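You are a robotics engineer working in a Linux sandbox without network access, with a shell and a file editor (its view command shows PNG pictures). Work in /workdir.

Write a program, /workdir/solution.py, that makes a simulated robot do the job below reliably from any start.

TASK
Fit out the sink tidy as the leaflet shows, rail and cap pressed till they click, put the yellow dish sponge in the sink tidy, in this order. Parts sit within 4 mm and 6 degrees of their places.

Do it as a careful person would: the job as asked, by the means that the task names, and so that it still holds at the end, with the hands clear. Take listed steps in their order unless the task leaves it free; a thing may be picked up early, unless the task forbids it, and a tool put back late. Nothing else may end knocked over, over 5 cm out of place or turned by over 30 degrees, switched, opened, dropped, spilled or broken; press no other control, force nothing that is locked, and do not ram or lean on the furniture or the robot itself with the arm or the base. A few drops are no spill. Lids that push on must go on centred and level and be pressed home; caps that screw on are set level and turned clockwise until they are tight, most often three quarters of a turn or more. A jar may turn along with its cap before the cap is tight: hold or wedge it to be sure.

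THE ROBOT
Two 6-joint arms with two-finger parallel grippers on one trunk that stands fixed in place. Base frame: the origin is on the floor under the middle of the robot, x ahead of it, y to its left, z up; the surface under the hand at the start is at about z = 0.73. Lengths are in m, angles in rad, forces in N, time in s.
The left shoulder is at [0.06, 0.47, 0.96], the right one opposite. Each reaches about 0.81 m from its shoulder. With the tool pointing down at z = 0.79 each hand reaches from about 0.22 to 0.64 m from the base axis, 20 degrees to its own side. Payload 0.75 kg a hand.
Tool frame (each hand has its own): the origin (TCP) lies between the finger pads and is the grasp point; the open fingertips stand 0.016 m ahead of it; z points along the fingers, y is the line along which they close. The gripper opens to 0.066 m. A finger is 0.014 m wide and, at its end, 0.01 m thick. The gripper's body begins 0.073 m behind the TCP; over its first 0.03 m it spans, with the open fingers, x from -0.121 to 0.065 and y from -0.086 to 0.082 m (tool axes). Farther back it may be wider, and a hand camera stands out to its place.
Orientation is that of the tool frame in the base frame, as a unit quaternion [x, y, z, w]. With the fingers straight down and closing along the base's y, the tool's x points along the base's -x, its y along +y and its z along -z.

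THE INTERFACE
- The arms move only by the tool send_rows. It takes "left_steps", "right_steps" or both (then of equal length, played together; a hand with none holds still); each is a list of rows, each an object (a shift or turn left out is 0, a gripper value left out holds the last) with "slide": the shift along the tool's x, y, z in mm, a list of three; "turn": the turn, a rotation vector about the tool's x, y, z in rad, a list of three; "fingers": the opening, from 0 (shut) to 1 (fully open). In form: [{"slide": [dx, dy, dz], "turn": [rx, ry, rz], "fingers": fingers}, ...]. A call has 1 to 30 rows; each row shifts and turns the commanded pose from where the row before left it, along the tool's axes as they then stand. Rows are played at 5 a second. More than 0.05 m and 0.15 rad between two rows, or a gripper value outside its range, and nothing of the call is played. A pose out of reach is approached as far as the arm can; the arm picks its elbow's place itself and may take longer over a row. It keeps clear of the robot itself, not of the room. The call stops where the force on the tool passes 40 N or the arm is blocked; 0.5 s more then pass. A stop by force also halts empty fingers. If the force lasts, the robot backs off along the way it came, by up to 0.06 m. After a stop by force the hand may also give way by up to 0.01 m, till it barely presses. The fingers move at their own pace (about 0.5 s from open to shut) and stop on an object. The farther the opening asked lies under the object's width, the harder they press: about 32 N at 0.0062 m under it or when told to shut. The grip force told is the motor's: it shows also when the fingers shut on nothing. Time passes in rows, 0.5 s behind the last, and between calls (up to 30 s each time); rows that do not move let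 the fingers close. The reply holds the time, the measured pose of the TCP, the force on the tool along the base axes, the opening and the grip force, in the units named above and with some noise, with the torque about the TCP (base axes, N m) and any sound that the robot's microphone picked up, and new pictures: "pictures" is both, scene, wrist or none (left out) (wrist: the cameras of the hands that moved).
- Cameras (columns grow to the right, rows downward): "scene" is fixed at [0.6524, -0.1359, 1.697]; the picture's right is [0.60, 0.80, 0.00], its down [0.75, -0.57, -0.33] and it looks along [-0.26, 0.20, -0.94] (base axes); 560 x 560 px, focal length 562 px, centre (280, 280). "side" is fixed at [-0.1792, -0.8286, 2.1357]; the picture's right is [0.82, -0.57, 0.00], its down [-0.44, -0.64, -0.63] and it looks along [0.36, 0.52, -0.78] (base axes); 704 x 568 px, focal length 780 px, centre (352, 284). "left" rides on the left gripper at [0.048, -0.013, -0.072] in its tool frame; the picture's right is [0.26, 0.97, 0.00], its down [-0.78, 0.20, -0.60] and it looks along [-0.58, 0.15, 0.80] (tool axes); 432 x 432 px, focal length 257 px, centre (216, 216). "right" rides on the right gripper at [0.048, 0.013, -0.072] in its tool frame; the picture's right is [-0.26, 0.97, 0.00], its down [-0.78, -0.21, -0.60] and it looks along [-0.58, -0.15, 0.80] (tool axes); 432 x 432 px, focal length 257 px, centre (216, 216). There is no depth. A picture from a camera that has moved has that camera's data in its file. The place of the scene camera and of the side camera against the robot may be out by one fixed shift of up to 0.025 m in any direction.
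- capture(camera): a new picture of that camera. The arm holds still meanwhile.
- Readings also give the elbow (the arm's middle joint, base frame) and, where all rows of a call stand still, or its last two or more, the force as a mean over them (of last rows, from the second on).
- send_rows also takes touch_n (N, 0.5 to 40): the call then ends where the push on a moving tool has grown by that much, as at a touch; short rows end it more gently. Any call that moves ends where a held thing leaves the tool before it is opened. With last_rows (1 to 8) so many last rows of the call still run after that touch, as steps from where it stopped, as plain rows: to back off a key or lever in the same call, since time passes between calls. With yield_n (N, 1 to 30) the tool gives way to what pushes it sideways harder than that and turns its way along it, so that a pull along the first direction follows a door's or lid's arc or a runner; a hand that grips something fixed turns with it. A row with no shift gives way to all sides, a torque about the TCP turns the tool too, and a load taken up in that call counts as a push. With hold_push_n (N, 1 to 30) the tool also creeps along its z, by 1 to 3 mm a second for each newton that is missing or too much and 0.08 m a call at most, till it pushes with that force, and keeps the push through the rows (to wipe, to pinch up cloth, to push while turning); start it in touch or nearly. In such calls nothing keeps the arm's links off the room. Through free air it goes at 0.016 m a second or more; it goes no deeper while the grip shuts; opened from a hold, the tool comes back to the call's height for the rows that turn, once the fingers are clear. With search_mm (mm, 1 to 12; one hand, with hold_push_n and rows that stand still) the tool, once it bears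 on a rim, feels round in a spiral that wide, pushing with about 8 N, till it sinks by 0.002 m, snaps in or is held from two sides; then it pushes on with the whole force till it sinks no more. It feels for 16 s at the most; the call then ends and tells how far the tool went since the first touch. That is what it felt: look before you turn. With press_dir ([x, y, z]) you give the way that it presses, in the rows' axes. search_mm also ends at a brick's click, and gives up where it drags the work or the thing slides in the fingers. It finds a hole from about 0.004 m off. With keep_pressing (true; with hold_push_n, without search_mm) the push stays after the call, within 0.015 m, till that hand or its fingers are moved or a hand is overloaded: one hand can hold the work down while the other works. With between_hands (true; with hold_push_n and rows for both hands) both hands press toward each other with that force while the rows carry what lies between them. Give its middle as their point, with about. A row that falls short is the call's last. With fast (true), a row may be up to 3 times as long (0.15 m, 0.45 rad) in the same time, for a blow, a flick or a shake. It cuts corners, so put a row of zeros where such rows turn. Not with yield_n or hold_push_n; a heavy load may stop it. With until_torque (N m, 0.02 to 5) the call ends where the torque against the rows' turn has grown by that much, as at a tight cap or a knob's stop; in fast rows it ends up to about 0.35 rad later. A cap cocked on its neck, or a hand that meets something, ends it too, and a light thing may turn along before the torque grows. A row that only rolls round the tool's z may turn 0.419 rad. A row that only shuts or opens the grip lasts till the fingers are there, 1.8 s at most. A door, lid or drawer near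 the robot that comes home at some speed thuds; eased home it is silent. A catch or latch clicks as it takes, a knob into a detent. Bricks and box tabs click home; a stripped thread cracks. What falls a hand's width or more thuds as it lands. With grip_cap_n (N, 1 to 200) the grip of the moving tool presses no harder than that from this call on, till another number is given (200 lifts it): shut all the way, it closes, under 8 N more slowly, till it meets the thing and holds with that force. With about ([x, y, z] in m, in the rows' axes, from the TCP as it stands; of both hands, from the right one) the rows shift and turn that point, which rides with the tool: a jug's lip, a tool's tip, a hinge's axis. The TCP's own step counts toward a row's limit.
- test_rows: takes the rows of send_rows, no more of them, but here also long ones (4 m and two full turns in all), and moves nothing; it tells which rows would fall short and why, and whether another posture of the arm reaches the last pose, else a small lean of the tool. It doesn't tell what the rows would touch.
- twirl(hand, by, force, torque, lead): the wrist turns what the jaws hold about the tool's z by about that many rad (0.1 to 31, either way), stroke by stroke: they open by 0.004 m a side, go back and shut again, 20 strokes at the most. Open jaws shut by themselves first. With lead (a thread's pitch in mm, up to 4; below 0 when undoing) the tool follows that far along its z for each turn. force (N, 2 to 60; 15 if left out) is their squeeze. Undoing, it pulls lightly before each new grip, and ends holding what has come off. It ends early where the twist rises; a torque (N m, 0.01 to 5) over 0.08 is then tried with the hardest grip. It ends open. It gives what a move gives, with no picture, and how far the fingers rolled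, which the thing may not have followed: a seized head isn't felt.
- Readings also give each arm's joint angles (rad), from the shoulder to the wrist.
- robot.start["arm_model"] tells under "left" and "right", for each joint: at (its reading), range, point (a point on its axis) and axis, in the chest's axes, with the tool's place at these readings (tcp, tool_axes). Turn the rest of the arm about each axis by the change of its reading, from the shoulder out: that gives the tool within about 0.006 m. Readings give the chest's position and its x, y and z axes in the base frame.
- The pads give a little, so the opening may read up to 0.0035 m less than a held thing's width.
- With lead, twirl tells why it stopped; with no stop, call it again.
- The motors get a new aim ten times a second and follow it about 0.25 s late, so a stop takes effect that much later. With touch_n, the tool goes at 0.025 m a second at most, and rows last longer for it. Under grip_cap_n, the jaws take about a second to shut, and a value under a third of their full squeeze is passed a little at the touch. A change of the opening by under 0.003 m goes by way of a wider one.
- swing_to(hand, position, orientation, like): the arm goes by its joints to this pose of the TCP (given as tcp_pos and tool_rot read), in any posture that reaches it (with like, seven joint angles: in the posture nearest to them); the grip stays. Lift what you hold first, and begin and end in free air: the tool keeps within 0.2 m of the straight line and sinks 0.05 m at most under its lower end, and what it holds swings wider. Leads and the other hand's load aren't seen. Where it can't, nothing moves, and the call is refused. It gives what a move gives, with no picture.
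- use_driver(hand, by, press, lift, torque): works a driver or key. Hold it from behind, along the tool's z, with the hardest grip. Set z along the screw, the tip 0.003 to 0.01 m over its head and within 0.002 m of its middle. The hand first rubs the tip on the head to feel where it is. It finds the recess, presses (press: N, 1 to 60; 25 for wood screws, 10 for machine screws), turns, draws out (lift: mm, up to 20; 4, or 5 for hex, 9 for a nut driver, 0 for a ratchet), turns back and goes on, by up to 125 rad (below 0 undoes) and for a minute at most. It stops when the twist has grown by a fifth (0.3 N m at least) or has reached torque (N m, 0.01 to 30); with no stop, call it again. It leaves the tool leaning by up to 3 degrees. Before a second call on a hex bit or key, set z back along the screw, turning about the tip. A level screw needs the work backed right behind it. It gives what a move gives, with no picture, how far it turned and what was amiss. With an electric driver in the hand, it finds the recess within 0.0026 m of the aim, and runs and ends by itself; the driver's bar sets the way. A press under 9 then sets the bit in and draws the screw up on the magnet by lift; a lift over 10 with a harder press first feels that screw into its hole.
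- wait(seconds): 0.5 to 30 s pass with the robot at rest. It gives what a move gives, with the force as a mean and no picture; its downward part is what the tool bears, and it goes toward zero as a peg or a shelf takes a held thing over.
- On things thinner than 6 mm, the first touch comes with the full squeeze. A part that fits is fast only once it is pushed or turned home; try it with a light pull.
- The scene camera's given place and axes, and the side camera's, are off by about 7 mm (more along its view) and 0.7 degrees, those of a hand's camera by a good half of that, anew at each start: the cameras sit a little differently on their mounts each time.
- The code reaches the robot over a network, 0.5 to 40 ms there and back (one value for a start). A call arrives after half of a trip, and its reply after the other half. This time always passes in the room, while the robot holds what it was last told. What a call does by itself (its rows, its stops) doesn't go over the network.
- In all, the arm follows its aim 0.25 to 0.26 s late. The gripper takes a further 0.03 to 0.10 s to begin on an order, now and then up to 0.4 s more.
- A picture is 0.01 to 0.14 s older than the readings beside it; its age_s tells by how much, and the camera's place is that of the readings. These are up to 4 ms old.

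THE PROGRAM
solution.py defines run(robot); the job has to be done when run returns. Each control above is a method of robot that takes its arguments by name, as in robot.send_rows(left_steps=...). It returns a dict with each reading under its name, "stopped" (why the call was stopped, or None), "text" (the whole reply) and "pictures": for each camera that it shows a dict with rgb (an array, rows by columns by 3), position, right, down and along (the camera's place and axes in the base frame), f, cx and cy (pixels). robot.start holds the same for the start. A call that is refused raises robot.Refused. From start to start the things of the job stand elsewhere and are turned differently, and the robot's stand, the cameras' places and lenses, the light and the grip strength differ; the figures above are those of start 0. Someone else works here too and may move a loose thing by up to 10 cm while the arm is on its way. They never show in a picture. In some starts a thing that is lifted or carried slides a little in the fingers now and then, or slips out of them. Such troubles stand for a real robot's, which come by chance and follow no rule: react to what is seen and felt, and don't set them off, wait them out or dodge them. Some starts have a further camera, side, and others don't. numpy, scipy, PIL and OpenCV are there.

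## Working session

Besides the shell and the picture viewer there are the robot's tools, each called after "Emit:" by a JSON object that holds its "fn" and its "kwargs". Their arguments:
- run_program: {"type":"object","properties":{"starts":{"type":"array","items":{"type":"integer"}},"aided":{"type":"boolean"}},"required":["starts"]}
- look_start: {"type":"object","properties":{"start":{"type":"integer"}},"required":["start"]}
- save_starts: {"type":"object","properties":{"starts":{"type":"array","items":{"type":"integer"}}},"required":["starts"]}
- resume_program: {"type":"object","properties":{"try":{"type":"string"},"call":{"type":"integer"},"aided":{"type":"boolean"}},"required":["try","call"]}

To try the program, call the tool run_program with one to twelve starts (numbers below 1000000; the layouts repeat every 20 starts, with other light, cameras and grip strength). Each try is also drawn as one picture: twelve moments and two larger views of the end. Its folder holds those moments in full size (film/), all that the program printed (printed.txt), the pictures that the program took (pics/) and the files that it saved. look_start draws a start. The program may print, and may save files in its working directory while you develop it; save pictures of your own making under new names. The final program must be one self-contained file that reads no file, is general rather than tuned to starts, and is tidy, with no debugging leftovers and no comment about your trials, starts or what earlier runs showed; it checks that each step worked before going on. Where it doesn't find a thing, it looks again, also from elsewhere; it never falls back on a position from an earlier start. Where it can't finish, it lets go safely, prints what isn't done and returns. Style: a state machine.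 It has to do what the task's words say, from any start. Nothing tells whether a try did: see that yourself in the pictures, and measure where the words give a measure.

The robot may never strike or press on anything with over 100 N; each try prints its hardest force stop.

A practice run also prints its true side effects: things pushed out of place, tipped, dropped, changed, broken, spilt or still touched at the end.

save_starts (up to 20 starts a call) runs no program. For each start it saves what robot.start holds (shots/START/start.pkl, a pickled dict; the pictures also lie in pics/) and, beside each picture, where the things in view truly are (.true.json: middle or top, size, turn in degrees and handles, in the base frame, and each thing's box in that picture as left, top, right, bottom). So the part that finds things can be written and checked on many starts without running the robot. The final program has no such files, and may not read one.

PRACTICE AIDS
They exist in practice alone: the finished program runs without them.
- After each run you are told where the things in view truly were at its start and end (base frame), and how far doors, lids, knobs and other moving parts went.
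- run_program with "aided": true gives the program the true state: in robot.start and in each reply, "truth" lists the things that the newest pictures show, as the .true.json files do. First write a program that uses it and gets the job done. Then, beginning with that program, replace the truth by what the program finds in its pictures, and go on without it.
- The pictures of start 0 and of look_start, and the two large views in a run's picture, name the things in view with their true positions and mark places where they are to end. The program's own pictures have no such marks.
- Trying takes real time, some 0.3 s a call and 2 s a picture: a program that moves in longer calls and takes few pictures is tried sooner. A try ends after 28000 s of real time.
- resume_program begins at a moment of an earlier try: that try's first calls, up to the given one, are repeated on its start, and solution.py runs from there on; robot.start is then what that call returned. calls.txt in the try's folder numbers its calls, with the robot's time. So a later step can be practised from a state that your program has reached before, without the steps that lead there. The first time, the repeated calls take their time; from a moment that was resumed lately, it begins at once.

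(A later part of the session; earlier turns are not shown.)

```bash
cd /workdir && python3 dev/sum.py 026 && wc -l src/*.py && wc -l runs/026_start68/log.txt
```

```text
60 | gri/l 0.7 | rai/r 0.2 | bot/r 1.6 | cap/r F8 0.5 | bru/r 1.4 | spo/l 1.9 END 625s 721s
61 | gri/r 0.2 | rai/r 2.2 | bot/r 1.1 | cap/r F8 0.3 | bru/r 1.6 | spo/l 18.4 END 552s 622s
62 | gri/l 1.6 | rai/r 1.0 | bot/r 1.4 | cap/r F8 0.4 | bru/r 1.4 | spo/l 4.4 END 573s 669s
63 | gri/r 1.1 | rai/r 0.5 | bot/r 2.4 | cap/r F8 0.7 | bot/r 1.7 | bru/r 1.7 | spo/l 17.5 END 666s 781s
64 | gri/l 1.2 | rai/r 0.6 | bot/r SLIP@172 WITHDRAW@230 1.3 | cap/r F8 0.4 | bru/r RETREAT@333 MOVED@337 brush 1.3 | spo/l 2.6 END 714s 761s
65 | gri/l MOVED@48 grid RETREAT@48 0.3 | rai/r 0.9 | bot/r 0.8 | cap/r F8 0.6 | bru/r 1.1 | spo/l 1.4 END 597s 667s
66 | gri/r 0.5 | rai/r 1.7 | bot/r 1.1 | cap/r F8 0.1 | bru/r 0.9 | bot/r | spo/l 17.9 END 593s 695s
67 | gri/l 0.8 | rai/r 1.3 | bot/r 2.1 | cap/r 0.5 | bru/r 1.7 | spo/l 19.1 END 548s 685s
68 | gri/r 1.1 | rai/r 0.6 | bot/r 1.6 | cap/r GIVE_UP@346 END 582s 684s
69 | gri/r 1.2 | rai/r aim4 0.7 | bot/r 0.7 | cap/r F8 0.7 | bru/r 1.2 | spo/l 29.1 END 628s 688s
70 | gri/l 1.0 | rai/r 0.7 | bot/r 1.9 | cap/r 0.4 | bru/r 1.5 | spo/l 19.5 END 525s 621s
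71 | gri/r SLIP@60 1.0 | rai/r 0.9 | bot/r 1.5 | cap/r F8 0.3 | bot/l | bru/r 2.0 | spo/l 29.2 END 755s 833s
   97 src/a_geom.py
   88 src/b_shape.py
   83 src/c_models.py
  163 src/d_view.py
   49 src/e_kin.py
  228 src/f_belief.py
  270 src/g_find.py
  122 src/h_arm.py
  150 src/i_plan.py
  243 src/j_steps.py
  493 src/k_job.py
 1986 total
396 runs/026_start68/log.txt
```

```bash
cd /workdir && cat lg && cat build && ls runs/026_start68 | head -80 && tail -n 120 runs/026_start68/log.txt | cut -c1-260
```

```text
#!/bin/bash
# lg run from to [pattern to drop]
f=$(ls -d /workdir/runs/$1* | head -1)/log.txt
awk -v a=$2 -v b=$3 '$1>=a && $1<=b' $f | grep -Ev "${4:-ZZZ}" | cut -d' ' -f1,3- | cut -c1-170
#!/usr/bin/env python3
import sys,glob,re
s='\n\n\n'.join(open(f).read().strip('\n') for f in sorted(glob.glob('/workdir/src/*.py')))+'\n'
if sys.argv[1]=='dev':
    s+=open('/workdir/dev/tail.py').read()
    for f in sys.argv[2:]: s+='\n'+open(f).read()
else: s=''.join(l for l in s.splitlines(True) if not l.rstrip().endswith('# dev'))
compile(s,'solution.py','exec')
open('/workdir/solution.py','w').write(s);print(len(s.splitlines()),'lines')
calls.pkl
calls.txt
film
film.png
log.txt
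look000.pkl
look001.pkl
look002.pkl
look003.pkl
look004.pkl
look005.pkl
look006.pkl
look007.pkl
look008.pkl
look009.pkl
look010.pkl
look011.pkl
look012.pkl
look013.pkl
look014.pkl
look015.pkl
look016.pkl
look017.pkl
look018.pkl
look019.pkl
look020.pkl
look021.pkl
look022.pkl
look023.pkl
look024.pkl
look025.pkl
look026.pkl
look027.pkl
look028.pkl
look029.pkl
look030.pkl
look031.pkl
look032.pkl
look033.pkl
look034.pkl
look035.pkl
look036.pkl
look037.pkl
look038.pkl
look039.pkl
look040.pkl
look041.pkl
look042.pkl
look043.pkl
look044.pkl
look045.pkl
look046.pkl
look047.pkl
look048.pkl
look049.pkl
look050.pkl
look051.pkl
look052.pkl
look053.pkl
look054.pkl
look055.pkl
look056.pkl
look057.pkl
look058.pkl
look059.pkl
look060.pkl
look061.pkl
look062.pkl
look063.pkl
look064.pkl
look065.pkl
look066.pkl
pics
printed.txt
solution.py
245 394s direct cap 1.88 right
245 394s STATE approach cap right
250 404s   support tidy 109/93 block 66/100 rail 64/96 sponge 22/100 grid 37/100 bottle 35/88 brush 11/100 cap 61/0
250 404s   support tidy 109/93 block 66/100 rail 64/96 sponge 22/100 grid 37/100 bottle 35/88 brush 11/100 cap 20/0
250 404s   refind cap 0 20 0.00
250 404s   refind cap 0.12 20 0.00
250 404s   support cap 41/0
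250 404s   loose hands 0.00 0.00
250 404s   refind cap 0 41 0.00
250 404s   refind cap 0.12 41 0.00
250 404s   look#46 right scene
250 404s STATE choose cap right
253 409s   support tidy 109/93 block 66/100 rail 65/95 sponge 22/100 grid 37/100 bottle 35/88 brush 11/100
253 409s   look#47 scene
253 409s STATE inspect cap right
253 409s watch right 1.23
259 419s   support tidy 110/93 block 66/100 rail 65/98 sponge 22/100 grid 37/100 bottle 34/88 brush 11/100
259 419s   look#48 scene right
259 419s STATE choose cap right
263 430s   support tidy 110/92 block 66/100 rail 65/95 sponge 22/100 grid 37/100 bottle 33/87 brush 11/100
263 430s   look#49 scene
265 432s direct cap 1.88 right
265 432s STATE approach cap right
270 441s   support tidy 110/92 block 66/100 rail 65/96 sponge 22/100 grid 37/100 bottle 33/87 brush 11/100 cap 60/0
270 441s   support tidy 110/92 block 66/100 rail 65/96 sponge 22/100 grid 37/100 bottle 33/87 brush 11/100 cap 20/0
270 441s   refind cap 0 20 0.00
270 441s   refind cap 0.12 20 0.00
270 441s   support cap 40/0
270 441s   loose hands 0.00 0.00
270 441s   refind cap 0 40 0.00
270 441s   refind cap 0.12 40 0.00
270 441s   look#50 right scene
270 441s STATE choose cap right
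273 447s   support tidy 111/92 block 66/100 rail 65/95 sponge 22/100 grid 37/100 bottle 33/87 brush 11/100
273 447s   look#51 scene
273 447s STATE inspect cap right
273 447s watch right 1.41
278 453s   support tidy 151/93 block 66/100 rail 118/89 sponge 22/100 grid 51/98 bottle 66/93 brush 33/92
278 453s   look#52 scene right
278 453s STATE choose cap right
281 461s   support tidy 111/91 block 66/100 rail 65/95 sponge 22/100 grid 37/100 bottle 33/87 brush 11/100
281 461s   look#53 scene
283 462s direct cap 1.88 right
283 462s STATE approach cap right
288 472s   support tidy 111/92 block 66/100 rail 65/98 sponge 22/100 grid 37/100 bottle 33/87 brush 11/100 cap 60/0
288 472s   support tidy 111/92 block 66/100 rail 65/98 sponge 22/100 grid 37/100 bottle 33/87 brush 11/100 cap 19/0
288 472s   refind cap 0 19 0.00
288 472s   refind cap 0.12 19 0.00
288 472s   support cap 41/0
288 472s   loose hands 0.00 0.00
288 472s   refind cap 0 41 0.00
288 472s   refind cap 0.12 41 0.00
288 472s   look#54 right scene
288 472s STATE choose cap right
291 478s   support tidy 111/91 block 66/100 rail 65/95 sponge 22/100 grid 37/100 bottle 33/87 brush 11/100
291 478s   look#55 scene
291 478s STATE inspect cap right
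291 478s watch right 1.23
297 488s   support tidy 111/92 block 66/100 rail 66/98 sponge 22/100 grid 37/100 bottle 33/87 brush 11/100
297 488s   look#56 scene right
297 488s STATE choose cap right
301 499s   support tidy 111/92 block 66/100 rail 66/95 sponge 22/100 grid 37/100 bottle 33/87 brush 11/100
301 499s   look#57 scene
303 500s direct cap 1.88 right
303 500s STATE approach cap right
308 510s   support tidy 111/92 block 66/100 rail 66/98 sponge 22/100 grid 37/100 bottle 33/87 brush 11/100 cap 60/0
308 510s   support tidy 111/92 block 66/100 rail 66/98 sponge 22/100 grid 37/100 bottle 33/87 brush 11/100 cap 19/0
308 510s   refind cap 0 19 0.00
308 510s   refind cap 0.12 19 0.00
308 510s   support cap 41/0
308 510s   loose hands 0.00 0.00
308 510s   refind cap 0 41 0.00
308 510s   refind cap 0.12 41 0.00
308 510s   look#58 right scene
308 510s STATE choose cap right
311 516s   support tidy 112/92 block 66/100 rail 66/93 sponge 22/100 grid 37/100 bottle 33/87 brush 11/100
311 516s   look#59 scene
311 516s STATE inspect cap right
311 516s watch right 1.41
316 522s   support tidy 153/92 block 66/100 rail 118/95 sponge 22/100 grid 51/98 bottle 67/94 brush 33/92
316 522s   look#60 scene right
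316 522s STATE choose cap right
319 529s   support tidy 111/92 block 66/100 rail 66/95 sponge 22/100 grid 37/100 bottle 33/87 brush 11/100
319 529s   look#61 scene
321 530s direct cap 1.88 right
321 530s STATE approach cap right
326 540s   support tidy 111/92 block 66/100 rail 66/98 sponge 22/100 grid 37/100 bottle 33/87 brush 11/100 cap 60/0
326 540s   support tidy 111/92 block 66/100 rail 66/98 sponge 22/100 grid 37/100 bottle 33/87 brush 11/100 cap 19/0
326 540s   refind cap 0 19 0.00
326 540s   refind cap 0.12 19 0.00
326 540s   support cap 41/0
326 540s   loose hands 0.00 0.00
326 540s   refind cap 0 41 0.00
326 540s   refind cap 0.12 41 0.00
326 540s   look#62 right scene
326 540s STATE choose cap right
329 546s   support tidy 112/92 block 66/100 rail 66/95 sponge 22/100 grid 37/100 bottle 33/87 brush 11/100
329 546s   look#63 scene
329 546s STATE inspect cap right
329 546s watch right 1.23
335 555s   support tidy 111/92 block 66/100 rail 66/95 sponge 22/100 grid 37/100 bottle 33/87 brush 11/100
335 555s   look#64 scene right
335 555s STATE choose cap right
339 566s   support tidy 111/93 block 66/100 rail 66/95 sponge 22/100 grid 37/100 bottle 33/87 brush 11/100
339 566s   look#65 scene
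341 568s direct cap 1.88 right
341 568s STATE approach cap right
346 577s   support tidy 111/92 block 66/100 rail 66/96 sponge 22/100 grid 37/100 bottle 33/87 brush 11/100 cap 61/0
346 577s   support tidy 111/92 block 66/100 rail 66/95 sponge 22/100 grid 37/100 bottle 33/87 brush 11/100 cap 19/0
346 577s   refind cap 0 19 0.00
346 577s   refind cap 0.12 19 0.00
346 577s   support cap 42/0
346 577s   loose hands 0.00 0.00
346 577s   refind cap 0 42 0.00
346 577s   refind cap 0.12 42 0.00
346 577s   look#66 right scene
346 577s STATE choose cap right
346 577s STATE give_up cap right
346 577s STATE let_go cap right
347 582s END real 684s
```

```bash
cd /workdir && cat src/k_job.py
```

```text
# ---------------------------------------------------------------- the job

THINGS = ("leaflet", "tidy", "block", "rail", "sponge", "bowl", "grid", "bottle", "brush", "cap")
LOOKOUTS = [(hand, backward(hand, tool_pose((0.36, side * y, 1.0), 0, -15 * DEG)))
            for y in (0.08, 0.3) for hand, side in zip(HANDS[::-1], (-1, 1))]
MOST_VISITS = 16


def squared(grasp, local):
    """A thing's pose in the hand once the fingers have drawn it to their middle and turned it square."""
    for axis in grasp.square:
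        way = local[:3, axis]
        local = pose(rot(np.cross(way, way * [1, 0, 1]))) @ local
    return shift(0, -(local @ grasp.T)[1, 3], 0) @ local


class Job:
    """The state machine: each state does its part, checks it and returns the next state."""

    def __init__(self, robot):
        self.robot, self.belief = robot, Belief(robot.start)
        self.arms = {hand: Arm(robot, self.belief, hand) for hand in HANDS}
        self.step, self.hand, self.eyes = STEPS[0], "left", ()
        self.grasps, self.seat, self.origin, self.ground = {}, None, None, None
        self.done, self.clicked, self.strays = set(), set(), set()
        self.exercises = list(product(HANDS, ("grid", "tidy")))
        self.attempts, self.setbacks, self.sides = Counter(), Counter(), {}
        self.visit, self.stopping = 0, False

    def run(self):
        state, visits = self.survey, Counter()
        while state:
            key = (self.step.name, self.step.base, self.stopping, state)
            self.visit = visits[key] = visits[key] + 1
            note("STATE", state.__name__, self.step.name, self.hand)  # dev
            try:
                state = state() if self.visit <= MOST_VISITS else self.give_up
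            except Exception as error:
                note_error()  # dev
                print(f"{state.__name__} broke off: {error!r}")
                state = None if state == self.let_go else self.give_up if self.stopping else self.seek
        left = [step.name for step in self.review()]
        print("Not done: " + ", ".join(left) if left else "The tidy is fitted out and the sponge is in it.")

    # ---- what the states share

    @property
    def arm(self):
        return self.arms[self.hand]

    @property
    def grasp(self):
        return self.grasps[self.hand]

    @property
    def in_hand(self):
        return self.belief.local[self.step.name]

    def holding(self):
        return (0.3 if self.step.soft else 0.55) * self.grasp.width < self.arm.width < self.grasp.width + 0.004

    def load(self, hand):
        """The shape of what a hand holds and its pose in the hand, if there is any."""
        belief = self.belief
        return next(((SHAPES[name], belief.local[name]) for name in belief.things if belief.parent[name] == hand), None)

    def turn_to_holder(self):
        """Turns to the hand that holds something; tells whether there is one."""
        self.hand = next((hand for hand in HANDS if self.load(hand)), self.hand)
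        return bool(self.load(self.hand))

    def planner(self, step):
        return Planner(self.belief, step, self.ground, self.setbacks[step.name])

    def review(self):
        """The steps still to do; a part that has had several attempts need not be quite so well centred."""
        self.done = {step.name for step in STEPS if step.is_home(self.belief, min(0.9 + 0.1 * self.attempts[step.name], 1.35))
                     and (step.name in self.clicked or not step.clicks)}
        return [step for step in STEPS if step.name not in self.done]

    def capture(self, *cameras):
        belief = self.belief
        belief.take(self.robot.wait(seconds=0.5))
        return [belief.view(name, belief.listen(self.robot.capture(camera=name))["pictures"][name]) for name in cameras]

    def look(self, *cameras):
        """Brings the belief up to date; tells for each thing in sight whether it was found."""
        for name in self.belief.trackable():
            held = self.belief.parent[name] in HANDS
            self.belief.loosen(name, spread((0.5, 0.2, 0.5), (0.25, 0.6, 0.3)) if held else spread((0.15, 0.15, 0), (0, 0, 0.1)))
        views = self.capture(*cameras)
        note_before(self, views)  # dev
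        found = track(self.belief, views)
        holder = self.belief.parent["rail"] if "rail" in self.belief.things else None
        if holder in HANDS and (OTHER[holder] in cameras or found.get("rail") is False):
            unroll(self.belief, views)
        note_after(self, views)  # dev
        return found

    def find(self, views, name, area=WORK_AREA):
        """Searches for a thing; one that was lost may lie in any way, or have dropped into its holder."""
        holders = [IN_BLOCK] * (name == "rail")
        if name == "bowl":
            area = around(self.belief.pose("sponge"), 0.1) if "sponge" in self.belief.things else area
        if name not in self.strays:
            return discover(self.belief, views, name, area, rests_of(name)[:name != "rail"], holders)
        holders += [(step.base, step.seats[0][1]) for step in STEPS if step.name == name]
        return discover(self.belief, views, name, area, rests_of(name), holders)

    def lose(self, name):
        self.belief.forget(name)
        self.strays.add(name)

    def travel(self, hand, q):
        """Takes a hand, with what it holds, through free air to these joint angles."""
        if abs(q - self.arms[hand].q).max() < 0.05:
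            return True
        load = self.load(hand)
        path = Room(self.belief, hand).route(q, load)
        return path is not None and self.arms[hand].follow(path, step=0.025 if load else 0.04, rest=2)

    def park(self):
        return all([self.travel(hand, PARK[hand]) for hand in (OTHER[self.hand], self.hand)])

    def watch(self, hands, targets, shunned=np.zeros(3)):
        """Takes the best placed of these hands to where its camera sees the target points; gives the camera."""
        cost, q, hand = min((best_viewpoint(self.belief, hand, targets, shunned) + (hand,) for hand in hands), key=lambda v: v[0])
        note("watch", hand, cost)  # dev
        if q is None or not self.arms[hand].grip(FULL_WIDTH) or not self.travel(hand, q):
            return ()
        return (hand,)

    def study(self, hands, name):
        """Takes pictures of where a thing is, from close by and from the scene camera."""
        self.park()
        T = raised(self.belief.pose(name), 0.02)
        shunned = self.sides.pop(name, np.zeros(3))
        views = self.capture("scene", *self.watch(hands, apply(T, SHAPES[name].dots[::20]), shunned))
        self.sides[name] = views[-1].T[:3, 2] * (name in self.strays)
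        return views

    def opening(self, T):
        """The opening that leaves most room on both sides of the fingers at this tool pose; None if there is none."""
        room, q = Room(self.belief, self.hand, without=[self.step.name]), self.belief.joints_for(self.hand, T)
        widths = np.linspace(self.grasp.wide, self.grasp.loose, 4)
        free = [min(room.clearance(q, width), (width - self.grasp.width) / 2) + 0.05 * width for width in widths]
        return widths[np.argmax(free)] if room.clearance(q, widths[-1]) > -BRUSH_BY - 0.002 else None

    def grasp_pose(self):
        return self.belief.pose(self.step.name) @ self.grasp.T

    def home_pose(self, height):
        """The tool pose that has the held thing so far above its seat."""
        return raised(self.belief.pose(self.step.base) @ self.seat @ inv(self.in_hand), height)

    def misfit(self):
        """How the held thing stands off its seat."""
        return gap(self.belief.pose(self.step.base) @ self.seat, self.belief.pose(self.step.name))

    def sink(self, height):
        """Lowers the held thing to a height over its seat; tells how far short it stays."""
        self.arm.glide(self.arm.pose, raised(self.arm.pose, height - self.misfit()[2]))
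        note("sink", height / MM, self.misfit() / spread(1, 1))  # dev
        return self.misfit()[2] - height

    # ---- states: finding the things

    def survey(self):
        """Clears the view, and finds out how the hand cameras sit from where they see the fingers."""
        for hand, arm in self.arms.items():
            arm.swing(PARK[hand])
        for view in self.capture(*HANDS):
            self.belief.fit([view], [(view.name, "finger+"), (view.name, "finger-")])
        return self.seek

    def seek(self):
        """Searches for the things whose place is not known, from more and more viewpoints."""
        belief = self.belief
        for hand, q in [(None, None)] + LOOKOUTS:
            if not (self.park() and (hand is None or self.travel(hand, q))):
                continue
            scene, *close = self.capture("scene", *HANDS)
            note_before(self, [scene] + close)  # dev
            for views in ([scene], close):
                track(belief, views)
                for name in THINGS:
                    if name not in belief.things:
                        self.find(views, name)
            note_after(self, [scene] + close)  # dev
            if all(name in belief.things for name in ["tidy"] + [step.name for step in STEPS]):
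                return self.calibrate
        return self.give_up

    def calibrate(self):
        """Lets each hand's camera see the larger parts from close by, which shows how its arm is out."""
        while self.exercises:
            hand, name = self.exercises.pop()
            views = self.study([hand], name)
            note_before(self, views)  # dev
            track(self.belief, views)
            note_after(self, views)  # dev
        return self.choose

    def inspect(self):
        """Sees from close by how a thing lies that was lost and found again."""
        belief = self.belief
        name = min(self.strays.intersection(belief.things))
        T, views = belief.pose(name), self.study(HANDS, name)
        note_before(self, views)  # dev
        belief.forget(name)
        track(belief, views)
        found = self.find(views, name, around(T @ shift(SHAPES[name].middle), 0.12))
        if found and name == "rail" and belief.parent[name] is None:
            unroll(belief, views)
        note_after(self, views)  # dev
        if not found:
            belief.things.append(name)
        self.strays.remove(name)
        return self.choose

    def choose(self):
        """Checks all things with the hands out of the way, and plans the next move."""
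        belief = self.belief
        if self.turn_to_holder():
            return self.carry
        if self.stopping or not self.park():
            return self.give_up
        missing = [name for name, found in self.look("scene").items() if not found and name not in self.done]
        for name in missing:
            self.lose(name)
        if missing:
            return self.seek
        if self.strays.intersection(belief.things):
            return self.inspect
        if not self.review():
            return None
        if "sponge" not in self.done and "bowl" in belief.things:
            discover(belief, self.capture("scene"), "bowl", around(belief.pose("bowl"), 0.12))
        if self.ground is None:
            self.ground = known_ground(belief)
        step, hand, grasp = self.planner(self.review()[0]).plan()
        self.attempts[step.name] += 1
        if hand is None:
            return self.choose if self.attempts[step.name] < 6 else self.give_up
        self.step, self.hand, self.grasps[hand] = step, hand, grasp
        return self.approach

    # ---- states: taking a thing

    def approach(self):
        """Goes to a hand's width from the thing and sees whether all is still as planned."""
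        goal = self.grasp_pose()
        if not (self.arm.grip(self.grasp.wide) and self.travel(self.hand, self.belief.joints_for(self.hand, backed(goal)))):
            self.setbacks[self.step.name] += 1
            return self.choose
        found = self.look(self.hand, "scene")
        if not found.get(self.step.name):
            self.strays.add(self.step.name)
        moved = norm(gap(goal, self.grasp_pose()) * [1, 1, 1, 0.1, 0.1, 0.1])
        wanted = self.step.name in [step.name for step in self.review()]
        return self.line_up if wanted and found.get(self.step.name) and moved < 0.015 else self.choose

    def line_up(self):
        """Brings the open fingers in line with the thing."""
        goal = backed(self.grasp_pose(), NEAR)
        if not (self.opening(self.grasp_pose()) and self.arm.arrive(goal, goal[:3, 2], tolerance=1.5 * MM, tries=3)):
            return self.retreat
        found = self.look(self.hand, "scene")
        off = norm((inv(self.arm.pose) @ self.grasp_pose())[:2, 3])
        if not found.get(self.step.name):
            self.strays.add(self.step.name)
        if not found.get(self.step.name) or off > 0.015 or self.visit % 5 == 0:
            return self.retreat
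        return self.take if off < 2.5 * MM else self.line_up

    def take(self):
        """Goes around the thing and shuts the fingers on it."""
        belief, step, arm = self.belief, self.step, self.arm
        width = self.opening(self.grasp_pose())
        if width is None or not (width == self.grasp.wide or arm.grip(width)):
            return self.retreat
        arm.glide(arm.pose, backed(arm.pose, -(inv(arm.pose) @ self.grasp_pose())[2, 3]), 0.004, touch_n=18)
        self.look(self.hand)
        local = inv(arm.pose) @ belief.pose(step.name)
        note("before shut", gap(np.eye(4), local @ self.grasp.T) / spread(1, 1), "open", width / MM)  # dev
        if norm((local @ self.grasp.T)[:3, 3]) > (10 if step.soft else 5) * MM:
            return self.retreat
        arm.grip(0, grip_cap_n=8 if step.soft else 200)
        note("width", arm.width / MM)  # dev
        if not self.holding():
            arm.grip(width, grip_cap_n=200)
            return self.retreat
        handed, self.eyes = belief.parent[step.name] in HANDS, (self.hand,)
        if not handed:
            self.origin = belief.parent[step.name], belief.local[step.name]
        nearly_home = step.base and step.is_home(belief, 3) and not step.clicks and step.name != "sponge"
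        if nearly_home:
            there = inv(belief.pose(step.base)) @ belief.pose(step.name)
            self.seat = min((seat for _, seat in step.seats), key=lambda seat: norm(gap(seat, there)))
        self.clicked.discard(step.name)
        belief.hang(step.name, self.hand, squared(self.grasp, local), spread((1, 0.4, 1), (0.6, 1.2, 0.7)))
        return self.hand_off if handed else self.judge if nearly_home else self.lift

    def retreat(self):
        self.setbacks[self.step.name] += 1
        self.arm.line(backed(self.arm.pose), step=0.01, learn=False)
        return self.choose

    def lift(self):
        self.arm.line(raised(self.arm.pose, LIFT), step=0.008, rest=2)
        if self.origin[0]:
            self.belief.loosen(self.origin[0], spread((2, 2, 0), (0, 0, 1)))
        if not self.holding():
            return self.recover
        self.look(self.hand, "scene")
        return self.carry

    def offer(self):
        """Holds out a thing that this hand cannot seat, for the other hand to take."""
        _, q, grasp = self.planner(self.step).handover(self.hand, replace(self.grasp, T=inv(self.in_hand)))
        if q is None:
            return self.give_up
        self.travel(self.hand, q)
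        if not self.holding():
            return self.recover
        self.belief.loosen(self.step.name, spread(1, 3))
        self.look(self.hand, "scene")
        self.hand = OTHER[self.hand]
        self.grasps[self.hand] = grasp
        return self.approach

    def hand_off(self):
        """Takes the first hand away from a thing that the second now holds."""
        giver = self.arms[OTHER[self.hand]]
        giver.grip(self.grasps[giver.hand].wide, grip_cap_n=200)
        giver.line(backed(giver.pose), step=0.01, learn=False)
        if not self.holding():
            return self.recover
        self.belief.loosen(self.step.name, spread((1, 0, 1), 2))
        self.look(*HANDS, "scene")
        return self.carry

    # ---- states: seating it

    def carry(self):
        """Takes the thing to just above its seat."""
        belief, step = self.belief, self.step
        self.eyes = (self.hand,)
        self.travel(OTHER[self.hand], PARK[OTHER[self.hand]])
        _, self.seat = plan_place(Room(belief, self.hand), step, replace(self.grasp, T=inv(self.in_hand)))
        if self.seat is None:
            return self.give_up if self.stopping else self.offer
        arrived = self.travel(self.hand, belief.joints_for(self.hand, self.home_pose(step.depth + HOVER)))
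        if not self.holding():
            return self.recover
        self.look(self.hand, "scene")
        if not arrived or norm(self.misfit()[:2]) > 0.02:
            return self.carry
        return self.call_helper if step.watched and step.base else self.aim

    def call_helper(self):
        """Has the other hand's camera watch where the thing meets its seat."""
        T = self.belief.pose(self.step.name)
        points = apply(T, MM * np.array(self.step.watched or [(0, 0, 0)]))
        self.eyes = (self.hand,) + self.watch([OTHER[self.hand]], np.vstack([points, points - HOVER * UP]), T[:3, 1])
        if not self.holding():
            return self.recover
        self.look(*self.eyes, "scene")
        return self.aim

    def aim(self):
        """Lines the thing up with its seat until the pictures agree."""
        step = self.step
        self.arm.arrive(self.home_pose(step.depth + 0.004), -UP, self.in_hand[:3, 3], step.play)
        if not self.holding():
            return self.recover
        found = self.look(*self.eyes)
        note("aimed", self.misfit() / spread(1, 1), "doubt", self.belief.doubt(step.name, step.base) / MM)  # dev
        if found.get(step.base) is False or norm(self.misfit()[:2]) > 0.02:
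            self.look(self.hand, "scene")
            return self.carry
        return self.insert if norm(self.misfit() * [1, 1, 0, 0.05, 0.05, 0.05]) < 1.6 * step.play else self.aim

    def insert(self):
        """Lowers the thing, first just far enough to feel whether it catches on a rim."""
        step, self.belief.heard = self.step, ""
        if self.sink(step.depth - 0.009) > 0.0065:
            return self.withdraw
        self.sink(-0.001 if step.clicks else SKIM)
        return self.press if step.clicks else self.judge

    def judge(self):
        """Sees whether the thing is down and in the middle of its place."""
        if not self.holding():
            return self.recover
        self.look(*self.eyes)
        off = self.misfit()
        note("   seen", off / spread(1, 1))  # dev
        if off[2] > SKIM + 2 * self.step.play + 0.002:
            return self.withdraw
        return self.release if norm(off[:2]) < self.step.play * (0.8 + 0.15 * self.visit) else self.centre

    def centre(self):
        """Shifts the thing, just clear of the floor, to the middle of its place."""
        for _ in range(4):
            self.arm.line(self.home_pose(SKIM), step=0.002)
            note("centre", self.misfit() / spread(1, 1))  # dev
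            if norm(self.misfit()[:2]) < 0.7 * self.step.play:
                break
        return self.judge

    def press(self):
        """Presses harder and harder until the part clicks."""
        step, arm, belief = self.step, self.arm, self.belief
        rest = arm.command
        if not self.holding():
            return self.recover
        for force in (4, 8, 12, 16, 20):
            pressed = arm.push(rest, force, self.in_hand[:3, 3])
            note("press", force, self.misfit() / spread(1, 1), arm.reply[self.hand + "_mean force"], belief.heard)  # dev
            if "snap" in belief.heard or not pressed or norm(self.misfit()[:2]) > 0.006:
                break
        if pressed:
            arm.push(rest, 0, self.in_hand[:3, 3])
        self.look(*self.eyes)
        note("   seen", self.misfit() / spread(1, 1))  # dev
        if "snap" in belief.heard:
            self.clicked.add(step.name)
            return self.release
        return self.withdraw

    def withdraw(self):
        """Lifts a thing that caught, for another try."""
        self.arm.line(raised(self.arm.pose, self.step.depth + HOVER - self.misfit()[2]), step=0.004, learn=False)
        if not self.holding():
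            return self.recover
        self.belief.loosen(self.step.name, spread((1, 0, 1), 1.5))
        return self.call_helper

    def release(self):
        belief, step, arm = self.belief, self.step, self.arm
        local, seat = inv(belief.pose(step.base)) @ belief.pose(step.name), step.seats[0][1]
        arm.grip(self.opening(arm.pose) or self.grasp.loose, grip_cap_n=200)
        settled = pose(rz(yaw_of(local @ inv(seat))) @ seat[:3, :3], [*local[:2, 3], seat[2, 3]])
        belief.hang(step.name, step.base, local if tilt_of(seat) > 1 else settled, spread((1.5, 1.5, 1), 1.5) * step.play / MM)
        self.travel(OTHER[self.hand], PARK[OTHER[self.hand]])
        arm.line(backed(arm.pose), step=0.01, rest=2)
        return self.check

    def check(self):
        """Sees where the thing has come to stand."""
        step = self.step
        for name in self.belief.trackable():
            self.belief.loosen(name, spread((1, 1, 0), (0, 0, 0.5)))
        found = self.look(self.hand, "scene")
        note("RESULT", step.name, found.get(step.name), self.misfit() / spread(1, 1))  # dev
        if not found.get(step.name):
            self.lose(step.name)
            return self.seek
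        self.review()
        return self.choose

    # ---- states: when things go wrong

    def recover(self):
        """Clears the hand that a thing has slipped out of."""
        note("SLIP", self.step.name, self.belief.pose(self.step.name)[:3, 3])  # dev
        self.lose(self.step.name)
        self.arm.line(raised(self.arm.pose, 0.05), step=0.01, learn=False)
        self.arm.grip(FULL_WIDTH, grip_cap_n=200)
        return self.seek

    def give_up(self):
        """Takes a held thing back to where it came from."""
        first, self.stopping = not self.stopping, True
        if self.turn_to_holder() and first:
            self.step = self.step.towards(*self.origin)
            return self.carry
        return self.let_go

    def let_go(self):
        """Lowers what is still held until it touches, opens the fingers and clears the hands."""
        arm, load = self.arm, self.load(self.hand)
        if load:
            arm.line(raised(arm.pose, TABLE_Z - lowest(load[0], arm.pose @ load[1])), step=0.004, learn=False, touch_n=10)
            arm.grip(self.grasp.wide, grip_cap_n=200)
            self.belief.hang(self.step.name, None, self.belief.pose(self.step.name), spread(10, 10))
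            arm.line(backed(arm.pose), step=0.01)
        self.park()


def run(robot):
    Job(robot).run()
```

```bash
cd /workdir && cat src/f_belief.py src/d_view.py
```

```text
# ---------------------------------------------------------------- what is believed about the world

def spread(shift_mm, turn_deg):
    return np.r_[np.broadcast_to(shift_mm, 3) * MM, np.broadcast_to(turn_deg, 3) * DEG]


def lever(p):
    """How a nudge of a frame moves a frame fixed to it at the offset p."""
    A = np.eye(6)
    A[:3, 3:] = np.cross(p, np.eye(3))
    return A


def both(R):
    return np.kron(np.eye(2), R)


class Belief:
    """One Kalman filter over the arms' flaws, the cameras' mounts and the poses of all things.

    Every frame hangs on a parent: the table (None), a hand, or another thing.
    """

    def __init__(self, start):
        self.parent, self.local, self.slot, self.P = {}, {}, {}, np.zeros((0, 0))
        self.joints, self.width, self.offsets, self.mount = {}, {}, {}, {}
        self.things, self.whites, self.heard = [], {}, ""
        self.take(start)
        for hand in HANDS:
            self.offsets[hand] = np.zeros(6)
            self.reserve(hand + " joints", np.full(6, 0.035))
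            self.hang(hand + " base", None, on_table(0.4, 0), spread(3, 0.3))
            self.hang(hand, None, np.eye(4), spread(2, 0.3))
            self.mount[hand] = inv(read_pose(start, hand)) @ View(hand, start["pictures"][hand]).given
            self.hang(hand + " camera", hand, self.mount[hand], spread(2.5, 0.3))
            usual = backward(hand, tool_pose((0.42, SHOULDER[hand][1] / 3, 0.82)))
            J = self.tool(hand, usual)[1][:3]
            self.refine(lambda: [(J, np.zeros(3), np.full(3, 0.007 ** -2))], 1)
        self.hang("stand", None, np.eye(4), spread(1, 0.1))
        self.hang("scene camera", None, View("scene", start["pictures"]["scene"]).given, spread(16, 0.6))

    def save(self):
        return deepcopy(vars(self))

    def restore(self, state):
        vars(self).update(deepcopy(state))

    def take(self, reply):
        """Notes sounds and the arms' readings; each move leaves the tool a little less certain."""
        self.listen(reply)
        for hand in HANDS:
            q = backward(hand, read_pose(reply, hand))
            if hand in self.slot:
                self.loosen(hand, spread(0.35, 0.09) * np.sqrt(min(1, abs(q - self.joints[hand]).max() / 0.1)))
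            self.joints[hand], self.width[hand] = q, reply[hand + "_width"]

    def listen(self, reply):
        self.heard += str(reply.get("heard") or "")
        return reply

    def view(self, name, picture):
        view = View(name, picture)
        self.whites.setdefault(name, []).append(view.white)
        view.white = np.median(self.whites[name], axis=0)
        view.T = self.pose(name + " camera")
        return view

    def reserve(self, name, sigma):
        if name not in self.slot:
            self.slot[name] = slice(len(self.P), len(self.P) + 6)
            self.P = np.pad(self.P, (0, 6))
        self.P[self.slot[name]] = self.P[:, self.slot[name]] = 0
        self.loosen(name, sigma)

    def loosen(self, name, sigma):
        """Makes a frame's pose less certain; a held thing turns about the grip."""
        A = lever(self.local[name][:3, 3] * (name in SHAPES and self.parent[name] in HANDS)) if name in self.local else np.eye(6)
        self.P[self.slot[name], self.slot[name]] += A * np.square(sigma) @ A.T

    def hang(self, name, parent, local, sigma):
        self.parent[name], self.local[name] = parent, local.copy()
        self.reserve(name, sigma)
        if name in SHAPES and name not in self.things:
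            self.things.append(name)

    def forget(self, name):
        if name in self.things:
            self.things.remove(name)

    def rides_on(self, name, others):
        """Whether a thing is one of the others, or is borne by one of them."""
        return name is not None and (name in others or self.rides_on(self.parent[name], others))

    def trackable(self):
        return [name for name in self.things if name not in ("stand", "bowl", "leaflet")]

    def footing(self, hand):
        """How the arm as a whole stands off its given place."""
        return self.local[hand + " base"] @ shift(-0.4, 0, -TABLE_Z)

    def tool(self, hand, q):
        """The true tool pose at read joint angles, and its Jacobian."""
        base, frame = self.local[hand + " base"], self.footing(hand)
        _, _, T, arm = links(hand, q + self.offsets[hand])
        T, J = frame @ T, np.zeros((6, len(self.P)))
        J[:, self.slot[hand + " joints"]] = both(frame[:3, :3]) @ arm
        J[:, self.slot[hand + " base"]] = lever(T[:3, 3] - base[:3, 3])
        J[:, self.slot[hand]] = both(T[:3, :3])
        return T @ self.local[hand], J

    def joints_for(self, hand, T):
        """The readings at which the tool truly has this pose."""
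        return backward(hand, inv(self.footing(hand)) @ T @ inv(self.local[hand])) - self.offsets[hand]

    def locate(self, name):
        """A frame's pose in the base frame, and how it changes with the filter's state."""
        if name is None:
            return np.eye(4), np.zeros((6, len(self.P)))
        if name in HANDS:
            return self.tool(name, self.joints[name])
        frame, J = self.locate(self.parent[name])
        T = frame @ self.local[name]
        J = lever(T[:3, 3] - frame[:3, 3]) @ J
        J[:, self.slot[name]] += both(frame[:3, :3])
        return T, J

    def pose(self, name):
        return self.locate(name)[0]

    def doubt(self, name, other=None, point=(0, 0, 0)):
        """The largest standard deviation of a point of one frame against another frame."""
        (T, J), (frame, K) = self.locate(name), self.locate(other)
        p = apply(T, point)
        D = (lever(p - T[:3, 3]) @ J - lever(p - frame[:3, 3]) @ K)[:3]
        return np.sqrt(np.linalg.eigvalsh(D @ self.P @ D.T)[-1])

    def robot_parts(self, hand, q=None, width=None):
        """The parts of an arm as key: (shape, pose), as it stands or at other readings."""
        q, width = (self.joints[hand], self.width[hand]) if q is None else (q, width)
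        upper, fore, T, _ = links(hand, q + self.offsets[hand])
        parts = {**hand_parts(self.footing(hand) @ T @ self.local[hand], width), "forearm": fore, "upper arm": upper}
        return {(hand, part): (SHAPES[part], T) for part, T in parts.items()}

    def scene(self, view):
        """Everything that a camera may see, as name: (shape, pose)."""
        scene = {name: (SHAPES[name], self.pose(name)) for name in self.things}
        for hand in HANDS:
            scene.update({key: part for key, part in self.robot_parts(hand).items()
                          if hand != view.name or "finger" in key[1]})
        return scene

    def refine(self, measure, rounds):
        """An iterated update; measure() lists (Jacobian, residual, weight) at the present estimate, or nothing when done."""
        prior, moved = inv(self.P), np.zeros(len(self.P))
        H = prior
        for _ in range(rounds):
            terms = list(measure())
            if not terms:
                break
            H = prior + sum(J.T @ (weight[:, None] * J) for J, _, weight in terms)
            step = np.linalg.solve(H, sum(J.T @ (weight * residual) for J, residual, weight in terms) - prior @ moved)
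            moved += step
            self.local = {name: nudge(T, step[self.slot[name]]) for name, T in self.local.items()}
            self.offsets = {hand: q + step[self.slot[hand + " joints"]] for hand, q in self.offsets.items()}
        self.P = inv(H)
        self.P = (self.P + self.P.T) / 2

    def pixel_jacobian(self, view, frame, points, normals):
        """How points riding on a frame move along the normals in a picture."""
        (T, J), (camera, K) = self.locate(frame), self.locate(view.name + " camera")
        flat = (view.project(points) - view.centre) / view.f
        g = np.c_[normals, -(flat * normals).sum(1)] * (view.f / view.depth(points))[:, None] @ camera[:3, :3].T
        return np.c_[g, np.cross(points - T[:3, 3], g)] @ J - np.c_[g, np.cross(points - camera[:3, 3], g)] @ K

    def pin(self, view, name, seen):
        """Draws the estimate towards the rough pose at which a search saw a thing in a view."""
        shape = SHAPES[name]
        local = np.repeat(shape.middle + 0.5 * shape.radius * np.array([[1, 0, 0], [-1, 0, 0], [0, 1, 0], [0, -1, 0]]), 2, 0)
        targets, normals = view.project(apply(seen, local)), np.tile(np.eye(2), (4, 1))

        def measure():
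            view.T = self.pose(view.name + " camera")
            points = apply(self.pose(name), local)
            offsets = ((targets - view.project(points)) * normals).sum(1)
            return [(self.pixel_jacobian(view, name, points, normals), offsets, np.full(8, 2.5 ** -2))]
        self.refine(measure, 3)
        view.T = self.pose(view.name + " camera")

    def fit(self, views, names):
        """Fits the named things' outlines; tells for each the points in sight and, by the closest views, the share that match."""
        reach, outlines, calm = {}, {}, []

        def measure():
            if sum(calm) == 2:
                return
            for view in views:
                view.T = self.pose(view.name + " camera")
                scene = self.scene(view)
                for key in names:
                    T, last = scene[key][1], outlines.pop((view, key), None)
                    outline = Outline(view, list(scene.values()), list(scene).index(key))
                    if len(outline.pixel) < 6:
                        continue
                    J = self.pixel_jacobian(view, key if key in SHAPES else key[0], apply(T, outline.local), outline.normal)
                    if last is None:
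                        r = min(2 + 3 * np.sqrt(((J @ self.P) * J).sum(1).max()), 24)
                    else:
                        moved = norm(view.project(apply(T, last.local)) - last.pixel, axis=1).max()
                        r = np.clip(2 + 3 * moved, 0.55 * reach[view, key], reach[view, key])
                    r = reach[view, key] = max(r, FINE_REACH)
                    outlines[view, key] = outline.match(view, r)
                    weight = outline.quality / (1 + (outline.offset / max(0.6, r / 3)) ** 2)
                    weight *= np.where(outline.plain & ~np.isin(outline.inner, (CHROME, RIM)), 1, 0.3)
                    weight *= (outline.inner != SLOT) | (r < 5)
                    yield J, outline.offset, weight / max(0.35, r / 7) ** 2 / (1 + weight.sum() / 25)
            calm.append(all(reach[key] == FINE_REACH for key in outlines))
        self.refine(measure, 10)
        for view in views:
            view.T = self.pose(view.name + " camera")
            view.outlines = {key: outline for (seen_in, key), outline in outlines.items() if seen_in is view}
        agreed = {key: [view.outlines[key].agreed() for view in views if key in view.outlines] for key in names}
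        return {key: (sum(map(len, marks)), sum(len(m) * m.sum() for m in marks) / sum(len(m) ** 2 for m in marks))
                for key, marks in agreed.items() if sum(map(len, marks))}


FINE_REACH = 2.5


# ---------------------------------------------------------------- pictures

def ramp(x, low, high):
    return np.clip((x - low) / (high - low), 0, 1)


def coldness(colour):
    return (colour[..., 2] - colour[..., 0]) / (colour[..., 2] + colour[..., 0] + 0.12)


def looks_like(colour):
    """How well white-balanced colours fit each material, from 0 to 1."""
    light, cold = colour[..., 1], coldness(colour)
    blue, warm = ramp(cold, 0.04, 0.11), ramp(-cold, 0.05, 0.14)
    pale = (1 - blue) * (1 - warm) * ramp(light, 0.3, 0.45)
    black = ramp(light, 0.52, 0.36) * (1 - warm) * ramp(cold, 0.16, 0.09)
    fits = {BLUE: blue, RIM: blue, ORANGE: warm, WOOD: warm, YELLOW: warm, BRISTLE: ramp(-cold, 0.02, 0.08),
            BLACK: black, FINGER: black, SLOT: 1 - warm, HOLE: 1 - warm,
            PALE: pale, STEEL: np.maximum(pale, 0.5 * blue), INK: ramp(light, 0.85, 0.65)}
    return np.stack([fits.get(material, np.ones_like(light)) for material in range(MASK + 1)], -1)


class View:
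    """One picture, with the place of its camera as the robot gave it."""

    def __init__(self, name, picture):
        self.name = name
        self.given = pose(np.array([picture[k] for k in ("right", "down", "along")]).T, picture["position"])
        self.given[:3, :3] = rot(rotvec(self.given))
        self.T = self.given.copy()
        self.f, self.centre = picture["f"], np.array([picture["cx"], picture["cy"]]) - 0.5
        self.rgb = picture["rgb"]
        self.size = np.array(self.rgb.shape[1::-1])
        self.white = self.table_colour()

    def table_colour(self):
        """The colour of the bare table, or failing that of the pale parts of the picture."""
        pixels = np.mgrid[0:self.size[0]:6, 0:self.size[1]:6].reshape(2, -1).T
        colours = self.rgb[pixels[:, 1], pixels[:, 0]].astype(float)
        spots = self.on_plane(pixels, TABLE_Z)
        pale = (np.ptp(colours, axis=1) < 0.26 * colours.max(1)) & (colours[:, 1] > 0.6 * np.percentile(colours[:, 1], 93))
        table = pale & (abs(spots[:, 0] - 0.48) < 0.24) & (abs(spots[:, 1]) < 0.45)
        colours = colours[table if table.sum() > 150 else pale if pale.any() else slice(None)]
        return np.median(colours[colours[:, 1] >= np.percentile(colours[:, 1], 35)], axis=0) + 1

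    def project(self, points):
        local = (np.asarray(points) - self.T[:3, 3]) @ self.T[:3, :3]
        return local[..., :2] / np.maximum(local[..., 2:], 1e-3) * self.f + self.centre

    def depth(self, points):
        return (np.asarray(points) - self.T[:3, 3]) @ self.T[:3, 2]

    def rays(self, pixels):
        flat = (np.asarray(pixels, float) - self.centre) / self.f
        return np.concatenate([flat, np.ones_like(flat[..., :1])], -1) @ self.T[:3, :3].T

    def on_plane(self, pixels, z):
        rays = self.rays(pixels)
        return self.T[:3, 3] + rays * (z - self.T[2, 3]) / np.minimum(rays[..., 2:], -1e-3)

    def inside(self, pixels, margin=0):
        return np.all((pixels >= margin) & (pixels <= self.size - 1 - margin), axis=-1)

    def sample(self, pixels):
        """White-balanced colours at the pixels."""
        return np.stack([map_coordinates(self.rgb[..., c], [pixels[..., 1], pixels[..., 0]], "f4", order=1, mode="nearest")
                         for c in range(3)], -1) / self.white

    def cast(self, scene, pixels):
        """Depth, scene entry and material seen at the pixels; scene lists (shape, pose)."""
        rays = self.rays(pixels)
        depth, which, material = np.full(len(rays), np.inf), np.full(len(rays), -1), np.zeros(len(rays), int)
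        for k, (shape, T) in enumerate(scene):
            d, solid = shape.cast(apply(inv(T), self.T[:3, 3]), rays @ T[:3, :3])
            hit = d < depth
            depth[hit], which[hit], material[hit] = d[hit], k, shape.material[solid[hit]]
        return depth, which, material


class Outline:
    """Points on the visible outlines of one shape in one view, and the picture's edges that match them."""

    def __init__(self, view, scene, k):
        shape, T = scene[k]
        facing = shape.faces @ np.r_[apply(inv(T), view.T[:3, 3]), 1] > 0
        index = np.flatnonzero((facing[:, 0] != facing[:, 1]) & (shape.material[shape.owner] != MASK))
        ends = apply(T, shape.points[shape.edges[index]])
        depth = view.depth(ends)
        index, ends = index[depth.min(1) > 0.015], ends[depth.min(1) > 0.015]
        length = np.minimum(norm(np.diff(view.project(ends), axis=1)[:, 0], axis=1), 1000)
        spacing = np.clip(length.sum() / 40, 2, 4)
        marks = np.arange(spacing / 2, length.sum(), spacing)
        e = np.searchsorted(np.cumsum(length), marks)
        self.edge, self.along = index[e], (np.cumsum(length)[e] - marks) / length[e]
        corners = shape.points[shape.edges[self.edge]]
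        self.local = corners[:, 0] + self.along[:, None] * (corners[:, 1] - corners[:, 0])
        points = apply(T, self.local)
        self.pixel = view.project(points)
        tangent = np.diff(view.project(ends[e]), axis=1)[:, 0]
        self.normal = tangent[:, ::-1] * [1, -1] / (norm(tangent, axis=1)[:, None] + 1e-9)
        inward = view.project(points + 0.01 * (apply(T, shape.centres[shape.owner[self.edge]]) - points)) - self.pixel
        self.normal *= np.where((inward * self.normal).sum(1) > 0, -1, 1)[:, None]
        self.inner = shape.material[shape.owner[self.edge]]
        self.plain = ~np.isin(self.inner, (BRISTLE, STEEL)) & ((self.inner != BLUE) | (self.local[:, 2] > 0.012))
        self.keep(view.inside(self.pixel, 3))
        n, depth = len(self.edge), view.depth(apply(T, self.local))
        d, which, material = view.cast(scene, np.vstack([self.pixel + s * self.normal for s in (-0.4, 0.4, 2, -2)]))
        d, which, material = d.reshape(4, n), which.reshape(4, n), material.reshape(4, n)
        self.outer = material[1]
        seen = (which[0] == k) & (material[0] == self.inner) & (d[1] > depth - 0.004)
        seen &= (which[3] == k) | (d[3] > depth)
        self.keep(seen & (material[1] == material[2]) & contrasts(self.inner, self.outer))

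    def keep(self, chosen):
        for key, value in vars(self).items():
            setattr(self, key, value[chosen])

    def match(self, view, reach):
        """Looks up to reach pixels to both sides of each point for an edge with the right colours."""
        steps = np.arange(-np.ceil(reach) - 2.5, np.ceil(reach) + 2.6, 0.5)
        line = self.pixel[:, None] + steps[:, None] * self.normal[:, None]
        side = (self.normal[:, ::-1] * [1, -1])[:, None]
        colour = sum(view.sample(line + s * side) for s in (-1, 0, 1)) / 3
        n, rows = len(steps), np.arange(len(self.pixel))
        change = colour[:, 5:n - 3] - colour[:, 3:n - 5]
        light = change.mean(2)
        strength = np.sqrt(light ** 2 + 4 * ((change - light[..., None]) ** 2).mean(2))
        fits = looks_like(colour)
        inner, outer = fits[rows, :, self.inner], fits[rows, :, self.outer]
        glossy = (self.inner == BLACK) & (self.outer == ORANGE)
        inner[glossy] = ramp(-coldness(colour[glossy]), 0.4, 0.25)
        fit = np.maximum(inner[:, :n - 8], inner[:, 1:n - 7]) * np.maximum(outer[:, 8:], outer[:, 7:-1])
        own = np.isin(self.inner, COLOURED) & (self.outer == NOTHING)
        fit[own] *= (1 - np.minimum(inner[own, 8:], inner[own, 7:-1])) * ramp(colour[own, 8:, 1], 0.2, 0.33)
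        darker = np.isin(self.inner, (BLACK, FINGER, SLOT, HOLE))
        fit[darker] *= light[darker] > 0
        fit[self.inner == RIM] *= light[self.inner == RIM] < 0
        peak = (strength[:, 1:-1] >= strength[:, :-2]) & (strength[:, 1:-1] > strength[:, 2:])
        quality = peak * fit[:, 1:-1] * np.sqrt(ramp(strength[:, 1:-1], 0.015, 0.2)) * view.inside(line[:, 5:-5], 2)
        best = (quality * np.exp(-0.5 * (steps[5:-5] / (0.7 * reach)) ** 2)).argmax(1)
        a, b, c = (strength[rows, best + j] for j in range(3))
        self.offset = steps[best + 5] + 0.25 * (a - c) / np.minimum(a - 2 * b + c, -1e-9) * peak[rows, best]
        self.quality = np.where(quality[rows, best] > 0.2, quality[rows, best], 0)
        self.target = self.pixel + self.offset[:, None] * self.normal
        return self

    def agreed(self):
        """For each plainly visible point, whether the picture has its edge there; of the slots, all alike, few count."""
        counted = self.plain & ((self.inner != SLOT) | (np.arange(len(self.inner)) % 11 == 0))
        return ((self.quality > 0) & (abs(self.offset) < 1.2))[counted]


WARM = (ORANGE, WOOD, YELLOW, BRISTLE)
COLOURED = WARM + (BLUE, BLACK, FINGER)


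def contrasts(inner, outer):
    """Whether an outline between these two materials shows in a picture."""
    return ~((inner == outer) | np.isin(outer, (FINGER, MASK)) | np.isin(inner, WARM) & np.isin(outer, WARM)
             | (inner == PALE) & (outer == NOTHING) | (inner == FINGER) & (outer == BLACK)
             | (inner == RIM) & (outer != BLUE) | (inner == BLUE) & np.isin(outer, (RIM, HOLE)))
```

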